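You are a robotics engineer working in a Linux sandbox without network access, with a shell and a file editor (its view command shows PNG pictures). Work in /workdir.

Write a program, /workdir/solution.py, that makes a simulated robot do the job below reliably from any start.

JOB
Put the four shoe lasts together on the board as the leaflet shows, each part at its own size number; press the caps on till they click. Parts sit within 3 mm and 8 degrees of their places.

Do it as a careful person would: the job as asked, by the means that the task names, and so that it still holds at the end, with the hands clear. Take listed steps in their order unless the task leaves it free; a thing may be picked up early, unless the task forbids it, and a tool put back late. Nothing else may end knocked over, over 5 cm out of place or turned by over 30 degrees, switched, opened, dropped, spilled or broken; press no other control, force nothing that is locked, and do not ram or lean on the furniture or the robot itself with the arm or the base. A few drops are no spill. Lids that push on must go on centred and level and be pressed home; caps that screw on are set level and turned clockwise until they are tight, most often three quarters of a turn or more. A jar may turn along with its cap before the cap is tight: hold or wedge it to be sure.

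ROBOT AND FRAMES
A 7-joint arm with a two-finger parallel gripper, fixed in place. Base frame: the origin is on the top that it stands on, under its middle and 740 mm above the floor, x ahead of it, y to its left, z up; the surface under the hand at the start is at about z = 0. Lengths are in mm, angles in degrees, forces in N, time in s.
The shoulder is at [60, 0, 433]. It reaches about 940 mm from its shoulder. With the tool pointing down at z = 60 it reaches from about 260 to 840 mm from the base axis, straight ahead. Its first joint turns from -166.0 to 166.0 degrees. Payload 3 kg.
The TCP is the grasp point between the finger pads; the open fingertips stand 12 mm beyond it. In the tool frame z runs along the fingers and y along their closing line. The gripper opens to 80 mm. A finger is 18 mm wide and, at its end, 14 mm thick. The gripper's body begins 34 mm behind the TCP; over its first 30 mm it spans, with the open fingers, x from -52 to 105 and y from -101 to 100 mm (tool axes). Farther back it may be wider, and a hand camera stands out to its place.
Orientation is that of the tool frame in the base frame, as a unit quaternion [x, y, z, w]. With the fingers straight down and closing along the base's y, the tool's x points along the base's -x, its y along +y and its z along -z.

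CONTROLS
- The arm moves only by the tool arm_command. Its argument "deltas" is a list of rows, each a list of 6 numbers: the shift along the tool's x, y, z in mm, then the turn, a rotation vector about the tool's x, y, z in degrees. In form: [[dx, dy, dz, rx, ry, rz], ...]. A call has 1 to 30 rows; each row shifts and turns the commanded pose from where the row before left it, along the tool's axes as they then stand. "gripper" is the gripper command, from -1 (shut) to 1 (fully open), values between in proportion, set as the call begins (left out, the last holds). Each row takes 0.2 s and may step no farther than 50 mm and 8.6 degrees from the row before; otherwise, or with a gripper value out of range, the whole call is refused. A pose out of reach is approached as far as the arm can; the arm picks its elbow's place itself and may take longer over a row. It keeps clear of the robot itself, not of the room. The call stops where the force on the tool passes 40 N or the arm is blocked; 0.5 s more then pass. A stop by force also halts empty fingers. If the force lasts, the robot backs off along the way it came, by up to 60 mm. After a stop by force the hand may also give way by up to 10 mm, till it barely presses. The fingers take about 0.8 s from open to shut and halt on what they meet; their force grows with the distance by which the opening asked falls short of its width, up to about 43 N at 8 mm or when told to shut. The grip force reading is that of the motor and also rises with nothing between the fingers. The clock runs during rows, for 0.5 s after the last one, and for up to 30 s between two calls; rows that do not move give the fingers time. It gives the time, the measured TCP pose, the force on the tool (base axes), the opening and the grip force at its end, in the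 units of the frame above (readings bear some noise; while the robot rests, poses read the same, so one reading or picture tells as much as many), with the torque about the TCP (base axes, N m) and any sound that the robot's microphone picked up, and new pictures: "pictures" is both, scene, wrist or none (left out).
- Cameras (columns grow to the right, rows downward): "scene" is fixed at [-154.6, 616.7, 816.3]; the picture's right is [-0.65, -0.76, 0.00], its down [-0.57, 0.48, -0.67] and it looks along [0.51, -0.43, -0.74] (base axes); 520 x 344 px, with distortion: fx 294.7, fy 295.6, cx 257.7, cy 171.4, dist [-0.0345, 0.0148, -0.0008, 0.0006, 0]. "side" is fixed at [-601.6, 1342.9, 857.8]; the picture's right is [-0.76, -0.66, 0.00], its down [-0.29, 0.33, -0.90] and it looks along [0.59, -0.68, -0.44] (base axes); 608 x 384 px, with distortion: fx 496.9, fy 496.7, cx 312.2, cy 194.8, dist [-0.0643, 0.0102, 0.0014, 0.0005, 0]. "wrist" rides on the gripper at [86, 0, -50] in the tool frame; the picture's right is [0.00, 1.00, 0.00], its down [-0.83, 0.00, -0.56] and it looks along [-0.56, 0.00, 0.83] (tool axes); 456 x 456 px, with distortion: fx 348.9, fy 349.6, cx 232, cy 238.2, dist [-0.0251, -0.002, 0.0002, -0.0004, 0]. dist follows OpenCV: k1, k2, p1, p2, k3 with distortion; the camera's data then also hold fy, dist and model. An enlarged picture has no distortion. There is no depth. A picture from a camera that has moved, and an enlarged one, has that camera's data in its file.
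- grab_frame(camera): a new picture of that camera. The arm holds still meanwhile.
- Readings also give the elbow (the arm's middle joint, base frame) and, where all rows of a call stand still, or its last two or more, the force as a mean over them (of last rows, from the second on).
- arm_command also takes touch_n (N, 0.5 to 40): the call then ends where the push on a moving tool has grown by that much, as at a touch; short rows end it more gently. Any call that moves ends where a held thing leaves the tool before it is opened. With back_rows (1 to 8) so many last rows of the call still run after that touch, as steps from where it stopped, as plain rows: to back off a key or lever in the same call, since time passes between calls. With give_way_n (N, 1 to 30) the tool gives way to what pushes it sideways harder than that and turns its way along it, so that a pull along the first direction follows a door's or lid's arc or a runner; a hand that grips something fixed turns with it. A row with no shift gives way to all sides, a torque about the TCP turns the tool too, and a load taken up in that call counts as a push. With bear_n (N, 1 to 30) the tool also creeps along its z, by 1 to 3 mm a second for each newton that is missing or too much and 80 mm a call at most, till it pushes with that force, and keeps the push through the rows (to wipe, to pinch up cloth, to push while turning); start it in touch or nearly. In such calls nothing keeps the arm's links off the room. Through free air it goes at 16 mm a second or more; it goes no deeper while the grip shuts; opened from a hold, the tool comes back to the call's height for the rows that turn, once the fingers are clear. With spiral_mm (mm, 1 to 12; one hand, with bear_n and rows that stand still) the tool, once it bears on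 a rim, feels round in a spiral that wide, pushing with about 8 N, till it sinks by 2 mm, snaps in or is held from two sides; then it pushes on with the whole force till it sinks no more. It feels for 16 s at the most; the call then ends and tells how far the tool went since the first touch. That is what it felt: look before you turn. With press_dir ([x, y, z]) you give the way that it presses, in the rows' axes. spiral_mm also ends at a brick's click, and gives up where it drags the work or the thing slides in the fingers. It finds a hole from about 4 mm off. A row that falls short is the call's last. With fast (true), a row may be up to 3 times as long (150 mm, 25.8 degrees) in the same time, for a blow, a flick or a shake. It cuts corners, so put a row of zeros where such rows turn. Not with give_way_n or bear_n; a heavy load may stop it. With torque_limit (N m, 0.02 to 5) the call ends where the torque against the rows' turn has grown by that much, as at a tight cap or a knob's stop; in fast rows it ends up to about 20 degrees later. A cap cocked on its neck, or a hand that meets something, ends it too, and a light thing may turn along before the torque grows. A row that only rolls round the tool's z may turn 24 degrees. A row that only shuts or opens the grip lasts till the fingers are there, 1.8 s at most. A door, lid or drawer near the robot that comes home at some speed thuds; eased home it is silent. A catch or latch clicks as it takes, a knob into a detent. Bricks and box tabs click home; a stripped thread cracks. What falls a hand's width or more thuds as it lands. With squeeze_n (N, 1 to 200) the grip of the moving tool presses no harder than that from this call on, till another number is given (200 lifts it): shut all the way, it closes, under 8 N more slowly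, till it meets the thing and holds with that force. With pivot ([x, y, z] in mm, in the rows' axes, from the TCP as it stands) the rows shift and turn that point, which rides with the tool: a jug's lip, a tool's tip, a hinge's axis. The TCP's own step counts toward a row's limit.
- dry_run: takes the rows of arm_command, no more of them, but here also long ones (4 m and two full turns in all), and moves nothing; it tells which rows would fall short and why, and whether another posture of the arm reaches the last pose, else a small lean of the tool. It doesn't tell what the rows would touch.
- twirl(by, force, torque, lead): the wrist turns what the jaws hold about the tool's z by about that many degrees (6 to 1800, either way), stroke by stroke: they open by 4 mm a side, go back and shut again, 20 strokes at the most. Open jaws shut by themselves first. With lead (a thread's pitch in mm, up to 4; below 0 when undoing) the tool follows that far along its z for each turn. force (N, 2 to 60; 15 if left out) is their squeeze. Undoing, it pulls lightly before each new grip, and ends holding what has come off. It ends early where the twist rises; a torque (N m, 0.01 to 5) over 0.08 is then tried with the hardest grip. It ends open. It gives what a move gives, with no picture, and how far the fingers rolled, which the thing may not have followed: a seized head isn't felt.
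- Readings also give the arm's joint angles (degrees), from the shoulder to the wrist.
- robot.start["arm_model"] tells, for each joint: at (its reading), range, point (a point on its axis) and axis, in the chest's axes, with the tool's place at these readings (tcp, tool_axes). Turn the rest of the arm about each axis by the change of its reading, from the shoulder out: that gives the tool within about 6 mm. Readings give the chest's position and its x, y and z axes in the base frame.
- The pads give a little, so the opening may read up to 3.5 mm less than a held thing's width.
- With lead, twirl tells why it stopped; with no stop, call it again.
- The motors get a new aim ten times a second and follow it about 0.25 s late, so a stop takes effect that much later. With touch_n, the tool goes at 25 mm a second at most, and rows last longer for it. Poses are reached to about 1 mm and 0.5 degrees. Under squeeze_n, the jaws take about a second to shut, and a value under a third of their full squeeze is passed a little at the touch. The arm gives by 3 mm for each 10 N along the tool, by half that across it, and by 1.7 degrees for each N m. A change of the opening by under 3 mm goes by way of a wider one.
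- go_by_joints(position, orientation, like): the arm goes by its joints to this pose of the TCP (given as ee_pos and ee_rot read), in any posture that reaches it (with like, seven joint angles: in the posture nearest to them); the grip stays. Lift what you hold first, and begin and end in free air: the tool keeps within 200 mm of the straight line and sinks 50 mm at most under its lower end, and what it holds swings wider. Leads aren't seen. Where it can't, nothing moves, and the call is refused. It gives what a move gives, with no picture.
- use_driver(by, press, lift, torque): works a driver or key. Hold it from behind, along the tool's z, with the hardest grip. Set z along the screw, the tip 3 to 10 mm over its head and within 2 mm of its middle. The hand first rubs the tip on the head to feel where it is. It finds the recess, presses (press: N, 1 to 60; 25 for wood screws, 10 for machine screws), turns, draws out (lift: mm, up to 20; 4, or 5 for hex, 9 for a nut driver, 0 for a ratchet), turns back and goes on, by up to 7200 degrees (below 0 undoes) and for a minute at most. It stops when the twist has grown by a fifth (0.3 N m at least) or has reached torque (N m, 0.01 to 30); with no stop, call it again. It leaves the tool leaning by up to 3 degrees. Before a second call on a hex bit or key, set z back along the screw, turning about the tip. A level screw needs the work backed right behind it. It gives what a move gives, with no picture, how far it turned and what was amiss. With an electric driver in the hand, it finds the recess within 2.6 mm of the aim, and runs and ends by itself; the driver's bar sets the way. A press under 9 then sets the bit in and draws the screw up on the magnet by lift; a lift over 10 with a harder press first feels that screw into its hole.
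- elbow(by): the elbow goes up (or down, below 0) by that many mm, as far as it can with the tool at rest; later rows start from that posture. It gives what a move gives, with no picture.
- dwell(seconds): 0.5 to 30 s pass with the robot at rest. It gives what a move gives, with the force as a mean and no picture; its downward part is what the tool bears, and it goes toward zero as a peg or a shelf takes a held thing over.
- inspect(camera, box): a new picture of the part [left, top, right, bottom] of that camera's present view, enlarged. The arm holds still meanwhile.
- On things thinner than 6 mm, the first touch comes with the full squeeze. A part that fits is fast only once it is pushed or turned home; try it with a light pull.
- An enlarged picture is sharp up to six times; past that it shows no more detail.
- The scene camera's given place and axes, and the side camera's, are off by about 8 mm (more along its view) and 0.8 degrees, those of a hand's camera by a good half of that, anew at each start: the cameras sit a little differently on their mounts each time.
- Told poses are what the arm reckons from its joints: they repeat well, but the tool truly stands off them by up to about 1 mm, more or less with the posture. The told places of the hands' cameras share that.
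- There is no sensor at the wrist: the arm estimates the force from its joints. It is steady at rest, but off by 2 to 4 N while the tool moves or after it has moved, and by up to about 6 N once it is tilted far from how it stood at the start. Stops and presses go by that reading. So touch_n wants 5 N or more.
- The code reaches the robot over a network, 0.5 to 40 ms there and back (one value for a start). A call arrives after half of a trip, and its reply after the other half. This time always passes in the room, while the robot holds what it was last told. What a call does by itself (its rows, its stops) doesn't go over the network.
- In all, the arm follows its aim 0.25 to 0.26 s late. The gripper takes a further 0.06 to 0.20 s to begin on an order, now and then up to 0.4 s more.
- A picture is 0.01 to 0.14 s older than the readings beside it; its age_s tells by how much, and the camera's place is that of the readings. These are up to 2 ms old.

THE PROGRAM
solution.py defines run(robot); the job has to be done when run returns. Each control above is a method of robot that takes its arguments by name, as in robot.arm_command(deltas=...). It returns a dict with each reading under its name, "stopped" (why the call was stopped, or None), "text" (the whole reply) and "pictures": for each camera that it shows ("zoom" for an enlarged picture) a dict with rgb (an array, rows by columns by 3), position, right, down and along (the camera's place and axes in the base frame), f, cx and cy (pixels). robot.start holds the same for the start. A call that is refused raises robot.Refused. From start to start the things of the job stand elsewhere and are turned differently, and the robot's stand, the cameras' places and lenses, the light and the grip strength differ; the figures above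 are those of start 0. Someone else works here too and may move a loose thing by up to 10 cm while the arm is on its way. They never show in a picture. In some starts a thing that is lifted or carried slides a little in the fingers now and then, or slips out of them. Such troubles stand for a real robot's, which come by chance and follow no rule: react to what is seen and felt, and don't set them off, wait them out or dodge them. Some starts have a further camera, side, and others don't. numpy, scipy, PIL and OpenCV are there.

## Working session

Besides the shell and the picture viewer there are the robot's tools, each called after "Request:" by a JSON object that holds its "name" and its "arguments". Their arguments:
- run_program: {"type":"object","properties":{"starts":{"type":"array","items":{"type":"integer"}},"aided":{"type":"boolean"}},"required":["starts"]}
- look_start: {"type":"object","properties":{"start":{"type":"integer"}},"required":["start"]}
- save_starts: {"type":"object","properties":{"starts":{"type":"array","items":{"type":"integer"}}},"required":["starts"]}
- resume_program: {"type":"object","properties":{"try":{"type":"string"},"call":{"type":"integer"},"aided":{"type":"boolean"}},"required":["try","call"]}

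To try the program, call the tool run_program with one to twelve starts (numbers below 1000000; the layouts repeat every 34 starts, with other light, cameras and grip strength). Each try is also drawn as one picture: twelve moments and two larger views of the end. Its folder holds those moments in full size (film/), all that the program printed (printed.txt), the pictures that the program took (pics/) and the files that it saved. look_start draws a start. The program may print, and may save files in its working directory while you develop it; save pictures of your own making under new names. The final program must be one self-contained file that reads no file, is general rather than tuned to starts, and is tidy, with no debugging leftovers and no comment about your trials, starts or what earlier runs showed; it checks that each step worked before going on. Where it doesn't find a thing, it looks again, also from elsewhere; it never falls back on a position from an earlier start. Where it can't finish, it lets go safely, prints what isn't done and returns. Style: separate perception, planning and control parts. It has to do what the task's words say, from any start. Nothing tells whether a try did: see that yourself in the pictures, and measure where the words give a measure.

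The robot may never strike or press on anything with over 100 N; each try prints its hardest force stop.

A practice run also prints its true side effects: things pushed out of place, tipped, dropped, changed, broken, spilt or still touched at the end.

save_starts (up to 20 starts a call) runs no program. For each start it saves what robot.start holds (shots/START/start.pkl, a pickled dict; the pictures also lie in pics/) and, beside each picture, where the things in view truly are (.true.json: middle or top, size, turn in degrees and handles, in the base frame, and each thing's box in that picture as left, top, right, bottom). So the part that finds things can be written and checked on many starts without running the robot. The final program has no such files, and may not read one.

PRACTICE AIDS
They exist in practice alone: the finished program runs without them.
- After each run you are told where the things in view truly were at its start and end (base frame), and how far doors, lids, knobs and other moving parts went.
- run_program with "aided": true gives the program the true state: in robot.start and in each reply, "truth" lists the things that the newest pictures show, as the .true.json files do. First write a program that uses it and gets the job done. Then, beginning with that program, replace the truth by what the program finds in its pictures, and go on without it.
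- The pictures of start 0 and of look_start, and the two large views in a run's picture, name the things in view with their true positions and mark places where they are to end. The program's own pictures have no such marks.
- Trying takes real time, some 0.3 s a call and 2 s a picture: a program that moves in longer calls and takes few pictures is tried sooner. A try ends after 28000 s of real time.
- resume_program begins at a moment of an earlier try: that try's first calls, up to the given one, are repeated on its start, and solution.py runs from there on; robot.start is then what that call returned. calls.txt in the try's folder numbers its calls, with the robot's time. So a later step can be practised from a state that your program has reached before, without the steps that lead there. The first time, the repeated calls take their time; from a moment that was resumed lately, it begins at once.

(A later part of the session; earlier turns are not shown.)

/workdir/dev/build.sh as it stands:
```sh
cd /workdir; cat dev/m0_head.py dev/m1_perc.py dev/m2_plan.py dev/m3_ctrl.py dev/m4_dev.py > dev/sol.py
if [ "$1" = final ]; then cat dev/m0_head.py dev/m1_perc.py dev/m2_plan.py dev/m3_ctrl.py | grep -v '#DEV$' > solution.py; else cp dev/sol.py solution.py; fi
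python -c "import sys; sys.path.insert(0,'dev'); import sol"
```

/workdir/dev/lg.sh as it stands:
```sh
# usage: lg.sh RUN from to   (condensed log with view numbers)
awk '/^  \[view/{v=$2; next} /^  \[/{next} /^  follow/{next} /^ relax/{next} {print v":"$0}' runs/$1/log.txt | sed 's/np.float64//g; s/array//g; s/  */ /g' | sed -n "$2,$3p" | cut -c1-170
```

View /workdir/runs/029_start98/film.png

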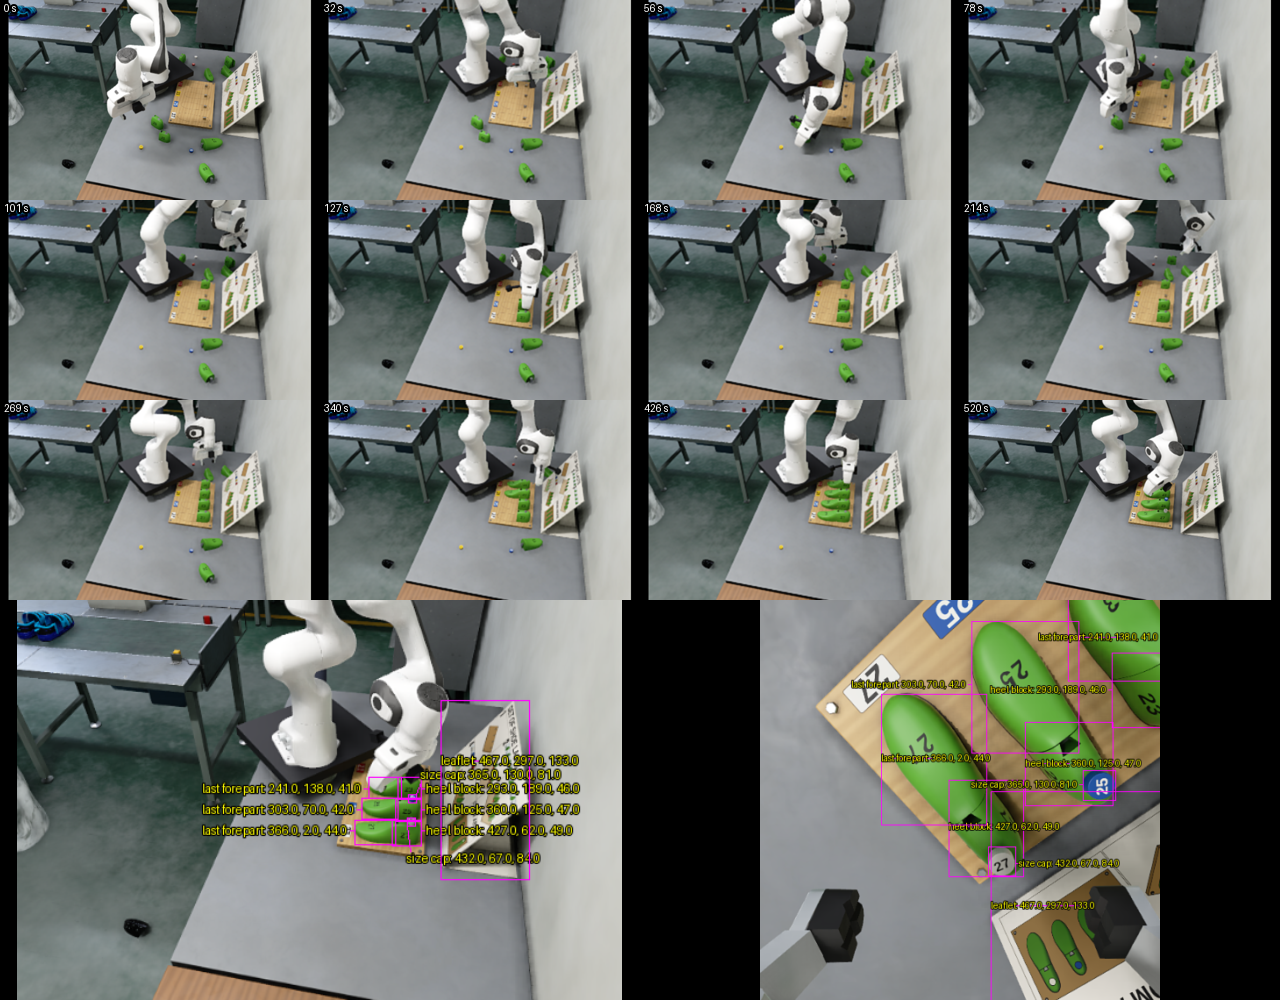

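```bash
cd /workdir; for r in 029_start64 029_start98 029_start132; do echo == $r; sh dev/lg.sh $r 1 2000 | awk '/take forepart 21/{f=1} /take forepart 2[357]|take cap/{f=0} f' | head -24; done; echo; sh dev/lg.sh 029_start98 1 2000 | grep -B8 -A3 "TROUBLE";  sh dev/lg.sh 027_start60 1 2000 | grep -A26 "take forepart 27" | head -60
```

```text
== 029_start64
40:take forepart 21 [119.29 356.3 0. ] tilt 0.00 cost 6.00 lean 15.00 t 218.00
41: hover [ 0.5 1.31 -0. -0. 0. -0.66] 0.98 0.93 [138. 25.1 -41.5 158.4 16.2 7.8 94.6]
42: at grasp [ 0.5 0.49 -0. -0. -0. 0.52] 0.99 0.47
42: width 42.80 44.57 29.50
42: DRY [ 85.7 6.5 -3.1 162.2 3.3 11.4 92.1] 37 [194.93 221.74 44.93] would fall short: row 10, 11, 12, 13, 14, 15, 16 (row 10: the arm would meet the robot's body; short
43: in hand [-0.01 1.11 -0.19 0.14 0.03 -0.71] 0.92 0.49 42.80
44: in hand [ 0.33 0.19 -0.18 0.03 -0.47 -0.12] 0.95 0.49 42.80
49: in hand [-0.07 0.02 0.17 -0.02 -0.08 -0.01] 0.97 0.43 42.80
49: entry [-0. -0.19 0.22 0.04 -0.12 0.11] [0.5, -0.6, 0.9] askew [-0.06 -0.34 43.54 0.04 8. -0.57]
49: down [-0.27 0.94 0.03 -0.06 -0.27 -0.25] [0.8, 0.4, 3.6]
50: confirm forepart 21 True [-0.51 0.14 -0. 0. 0. 0.26] 0.60
== 029_start98
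48:take forepart 21 [120.66 356.85 -0. ] tilt 0.00 cost 6.00 lean 15.00 t 266.70
49: hover [ 1.11 -0.43 0. -0. -0. 0.01] 0.96 0.93 [151.3 32.4 -47.4 155.4 47.6 13.2 71.7]
50: at grasp [-0.16 0.2 -0. -0. -0. -0.03] 0.99 0.54
50: width 43.50 44.57 22.30
50: DRY [ 82.6 6.4 -0.5 162.4 0.9 11. 93. ] 37 [195.19 220.91 44.04] would fall short: row 10, 11, 12, 13, 14, 15, 16 (row 10: the arm would meet the robot's body; short 
51: in hand [ 1.01 0.47 -0.36 -0.03 -1.34 -0.31] 0.96 0.60 43.50
52: in hand [ 0.03 0.05 0.11 -0.04 0.08 -0.02] 0.95 0.59 43.50
57: in hand [-0.07 -0.02 -0.01 0.01 -0.14 0.03] 0.98 0.54 43.50
57: entry [-0.06 -0.57 -0.12 0.21 -0.51 0.15] [-1.0, -1.0, -2.6] askew [ 0.01 0.14 43.53 -0.01 7. 0.23]
57: down [0.87 0.49 0.44 0.04 0.23 0.29] [-1.4, -1.9, 0.6]
58: confirm forepart 21 True [-0.85 -0.19 0. -0. -0. 1.79] 1.39
== 029_start132
45:take forepart 21 [119.51 357.48 -0. ] tilt 0.00 cost 6.00 lean 15.00 t 236.30
46: hover [ 1.5 -0.09 -0. -0. -0. 0.14] 0.98 0.93 [137.2 24.7 -41.4 158. 14.1 8.5 96.6]
47: at grasp [2.06 0.67 0. 0. 0. 0.63] 0.81 0.56
47: width 43.20 44.57 41.70
48: in hand [-1.4 2.02 1.04 0.01 1.74 -1.33] 0.74 0.70 43.20
49: in hand [-0.83 0.44 0.62 -0.18 0.07 -0.4 ] 0.93 0.62 43.20
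54: in hand [-0.21 0.01 0.06 -0.16 -0.29 -0.14] 0.96 0.56 43.00
54: entry [-0.14 0.73 -0.55 0.17 -0.49 -0.4 ] [-0.1, 0.7, -1.0] askew [ 0.01 -0.09 43.53 0.01 7. -0.15]
54: STOP [ 60. 31. 4. 160. 31. 5. -194.] [195.2, 220.3, 44.6] [0.2, -0.7, -0.7] 43.20 stopped in row 2: the force on the tool changed by as much as was aske
54: down [-1.05 0.29 1.51 -0.12 0.26 -0.06] [0.2, -0.7, -0.7]
55: confirm forepart 21 True [-0.04 -0.08 0. 0. 0. 1.36] 0.92

30: WRIST no [ 74.17 448.29 20.61] [ 1 -9 -6 -3 3 10 10 10 10 10 10 10 10 10 10 10 10 10 10 10 10 10 10 10 10 10]
30: WRIST no [ 77.09 448.21 20.61] [ 1 -9 -4 4 10 10 10 10 10 10 10 10 10 10 10 10 10 10 10 10]
30: WRIST no [ 77.09 448.21 20.61] [ 1 -9 -4 4 10 10 10 10 10 10 10 10 10 10 10 10 10 10 10 10]
30: set down heel 23 [-103.13 334.82 0.13] 116.00 tilt 0.36 lean 45.00
30: STOP [118. 43. -14. 138. 83. 54. -2.] [-87.9, 307.9, 20.4] [1.8, 1.9, -0.6] 60.80 stopped in row 2: the force on the tool changed by as much as was aske
31:search heel 23 [-89.84 307.17 29.13] False [-86.31 311.72 25. ]
31: STOP [ 91. -7. 17. 174. 79. 13. -125.] [23.3, 269.4, 187.4] [-0.4, -1.4, -1.6] 80.00 houlder); short by 10.0 mm and 0.0 degrees)
31:joints allow a turn about 
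31:TROUBLE heel 23: the arm stopped: out of reach
32: SWING [ 91. -6.8 16.6 173.7 79.4 13.2 -125.3] [ 95.21 -2.17 7.48 168.37 39.84 13.85 -91.4 ] [ 84.3 -2.3 18.6 168.2 41.5 14.2 -92.8] None 80.00
32: WRIST no [-22.64 363.73 262.86] [10 10 4 -4]
32: WRIST no [-22.64 363.73 262.86] [10 10 4 -4]
81:take forepart 27 [ 300.82 -276.82 -0. ] tilt 0.00 cost 0.00 lean 0.00 t 307.90
82: hover [-2.04 0.29 0. 0. 0. 0.29] 0.99 0.93 [ -17.2 18.3 -18.1 156.3 43. 8.5 -117.4]
83: at grasp [ 0.01 0.26 -0. -0. -0. -0. ] 0.99 0.26
83: width 52.40 53.81 37.40
84: in hand [ 1.9 -0.51 -4.48 0.04 -1.97 0.39] 0.92 0.34 50.70
85: in hand [-1.13 -0.06 1.38 0.07 2.37 0.09] 0.92 0.34 50.50
89: in hand [-0.64 -0.1 2.38 0.02 2.28 0.08] 0.83 0.26 50.50
89: entry [-0.48 -0.29 -5.71 -0.08 2.62 0.02] [-0.2, -1.3, 1.7] askew [-0. 0.05 -0. 0. 0. 0.06]
89: STOP [ -72. 31. 37. 158. -97. 19. -121.] [336.3, -58.1, 92.5] [-1.9, -1.0, -0.2] 49.80 stopped in row 1: the force on the tool changed by as much as was aske
90: in hand [-5.64 0.28 13.16 0.29 25.86 -0.17] 0.75 0.37 49.80
90:TROUBLE forepart 27: it has shifted in the fingers
91: in hand [-0.19 0.12 0.74 0.16 0.8 -0.05] 0.82 0.42 49.80
91: set down forepart 27 [ 259.63 -282.87 0. ] 42.00 tilt 0.00 lean 29.33
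91: STOP [ -49. 36. -6. 142. 83. 33. -179.] [271.4, -271.1, 33.2] [-1.3, -0.8, -1.3] 49.70 stopped in row 2: the force on the tool changed by as much as was aske
93:search forepart 27 [ 300.54 -247.61 29.85] False [ 293.56 -246.46 25. ]
96: identify forepart 27 [0.98] 0.24 [ 261.45 -280.56 -1.61]
96:take forepart 27 [ 261.03 -280.27 -0. ] tilt 0.00 cost 1.50 lean 0.00 t 370.80
97: hover [-0.06 -0.69 0. -0. 0. 0.62] 0.99 0.94 [-71. 15.7 9.5 161. -39.2 4.3 -64.5]
98: at grasp [-0.34 -0.14 0. 0. 0. 0.02] 0.99 0.24
98: width 50.80 52.21 37.60
99: in hand [-0.16 -0.04 0.32 0.05 -0.13 0.03] 0.98 0.24 50.80
99: STOP [ -64. 23. 30. 161. -99. 11. -118.] [322.4, -57.7, 110.0] [0.7, -0.8, 0.7] 0.00 stopped in row 2: the held thing left the tool; the commanded pose is 
99:TROUBLE forepart 27: the arm stopped: stopped in row 2: the held thing left the tool; the commanded pose is now the measured one
101:search forepart 27 [322.4 -57.7 0. ] False [297.67 -56.37 25. ]
104: identify forepart 27 [0.93] 0.44 [345.04 -57.9 13.04]
104:take forepart 27 [345.17 -57.6 14. ] tilt 0.00 cost 1.50 lean 0.00 t 414.00
105: hover [-0.51 -0.5 -0. 0. -0. 0.35] 0.91 0.80 [ -20.5 7.2 -2.6 173.1 -38.5 -0.3 -164.7]
106: at grasp [0. 0. 0. 0. 0. 0.] 0.00 0.00
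106: width 50.50 52.21 37.70
107: in hand [ 0.47 -0.05 -0.13 0.02 -0.51 0.04] 0.98 0.24 50.70
108: in hand [ 0.02 0. -0.12 0.04 -0.31 0.01] 0.99 0.24 50.70
112: in hand [ 0.13 0.01 -0.09 0.02 -0.36 0. ] 0.95 0.21 50.70
112: entry [ 1.3 -0.07 -7.19 0.42 -0.49 -0.23] [1.6, -0.1, -0.6] askew [-0. -0.24 -0. 0. 0. -0.31]
112: down [-0.37 0.15 0.48 0.07 -0.14 -0.11] [0.7, -2.0, 2.4]
113: confirm forepart 27 True [-1.14 -0.03 -0. 0. 0. -0.03] 1.15
113:take cap 21 [ 56.59 257.51 -0. ] tilt 0.00 cost 1.50 lean 15.00 t 447.40
114: hover [-0.67 0.2 -0. 0. -0. -0. ] 0.94 1.00 [ 49.6 18.8 30.4 161.8 -36.7 20.5 -153.7]
115: at grasp [-0.06 0.05 -0. 0. 0. 0. ] 0.89 1.00
115: width 18.80 20.00 38.00
116: in hand [-0. 1.4 -1. 12.55 -0.01 -0. ] 0.66 0.45 18.80
116: seat [ 0.38 -0.24 -0. 0. 0. 0. ] 0.85 1.00
116: pressed [ 0.27 0.71 -2.13 -0.22 0.13 -0.23] [-0.8, 0.5, 23.7] heard: snap
117: confirm cap 21 False [ -2.23 0.27 -0. 0. -0. -89.49] 2.25
118: confirm cap 21 True [ 0.33 0.8 -0. 0. 0. -92.28] 0.86
118:take cap 23 [ 436.57 -290.74 -0. ] tilt 0.00 cost 0.00 lean 0.00 t 487.70
119: hover [-0.75 0.02 -0. -0. -0. -0. ] 0.90 1.00 [-17.8 28.5 -15.4 138.5 26.7 15.6 -17.1]
120: at grasp [-0. -0.19 -0. 0. 0. 0. ] 0.83 1.00
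120: width 18.80 20.00 38.10
121: in hand [ 0.13 -0.11 -0.64 1.19 1.42 0. ] 0.93 0.46 18.80
121: seat [-0.1 -0.1 -0. 0. 0. -0. ] 0.95 1.00
121: pressed [-0.64 0.28 -1.13 -0.12 -0.16 -0.07] [-3.4, -3.5, 26.7] heard: snap
122: confirm cap 23 True [ -0.84 0.09 -0. 0. -0. -140.36] 0.85
```

View /workdir/pics/a.png

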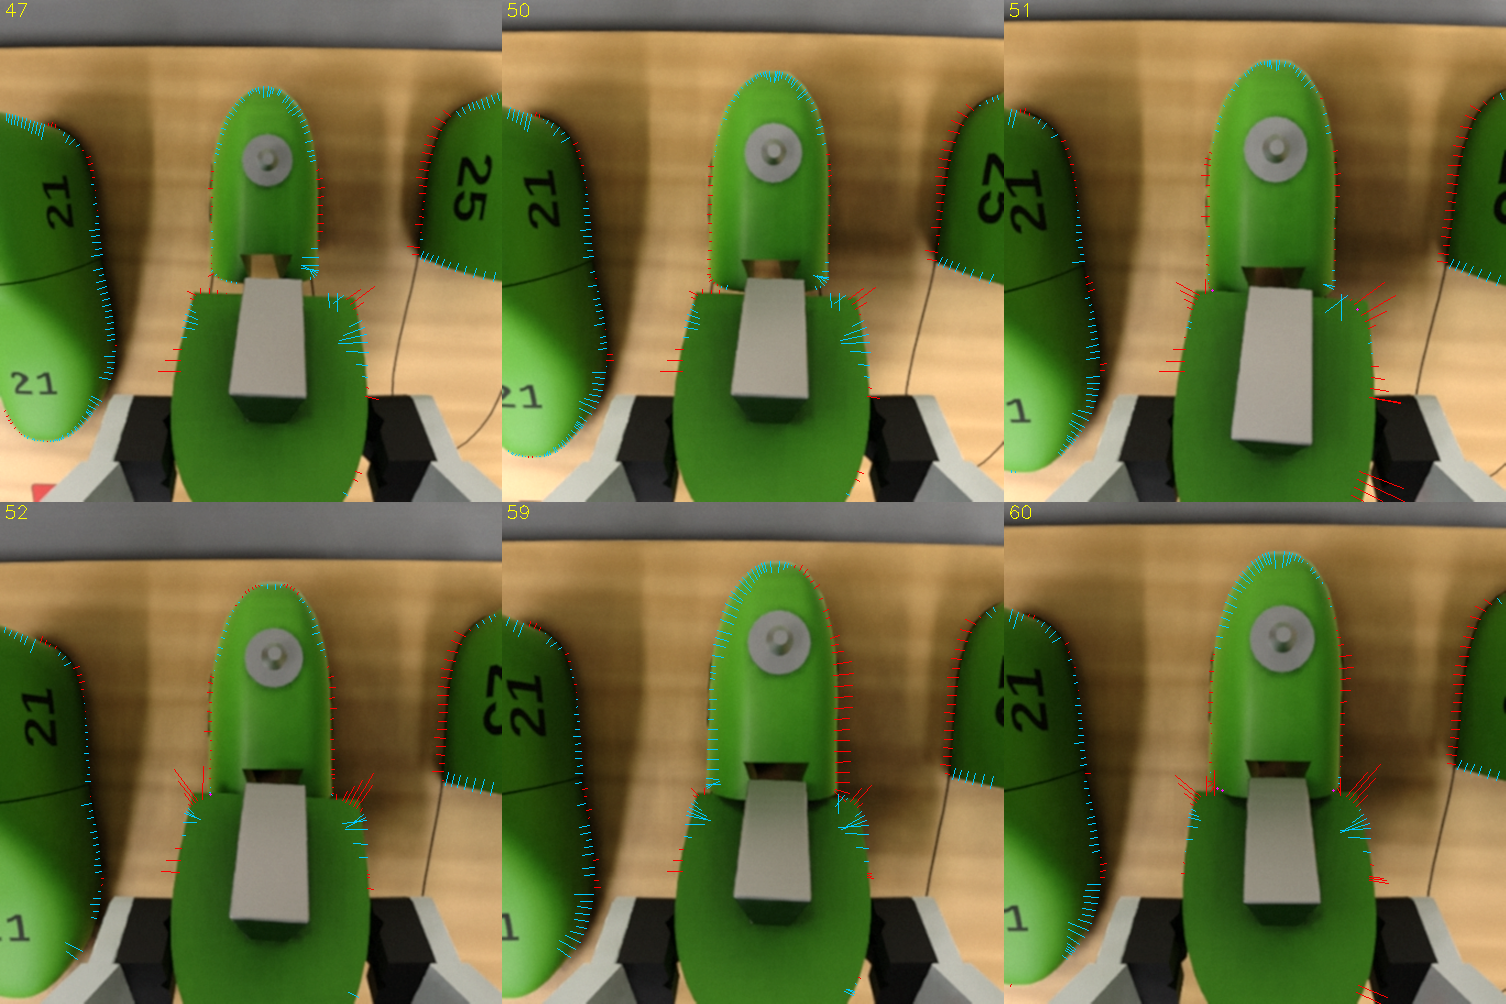

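```bash
cd /workdir && sh dev/build.sh && wc -l solution.py dev/m*.py && ls
```

```text
  2199 solution.py
   318 dev/m0_head.py
   683 dev/m1_perc.py
   575 dev/m2_plan.py
   587 dev/m3_ctrl.py
    36 dev/m4_dev.py
    12 dev/mont.py
  4410 total
dev
pics
runs
shots
solution.py
start0
tab.py
```

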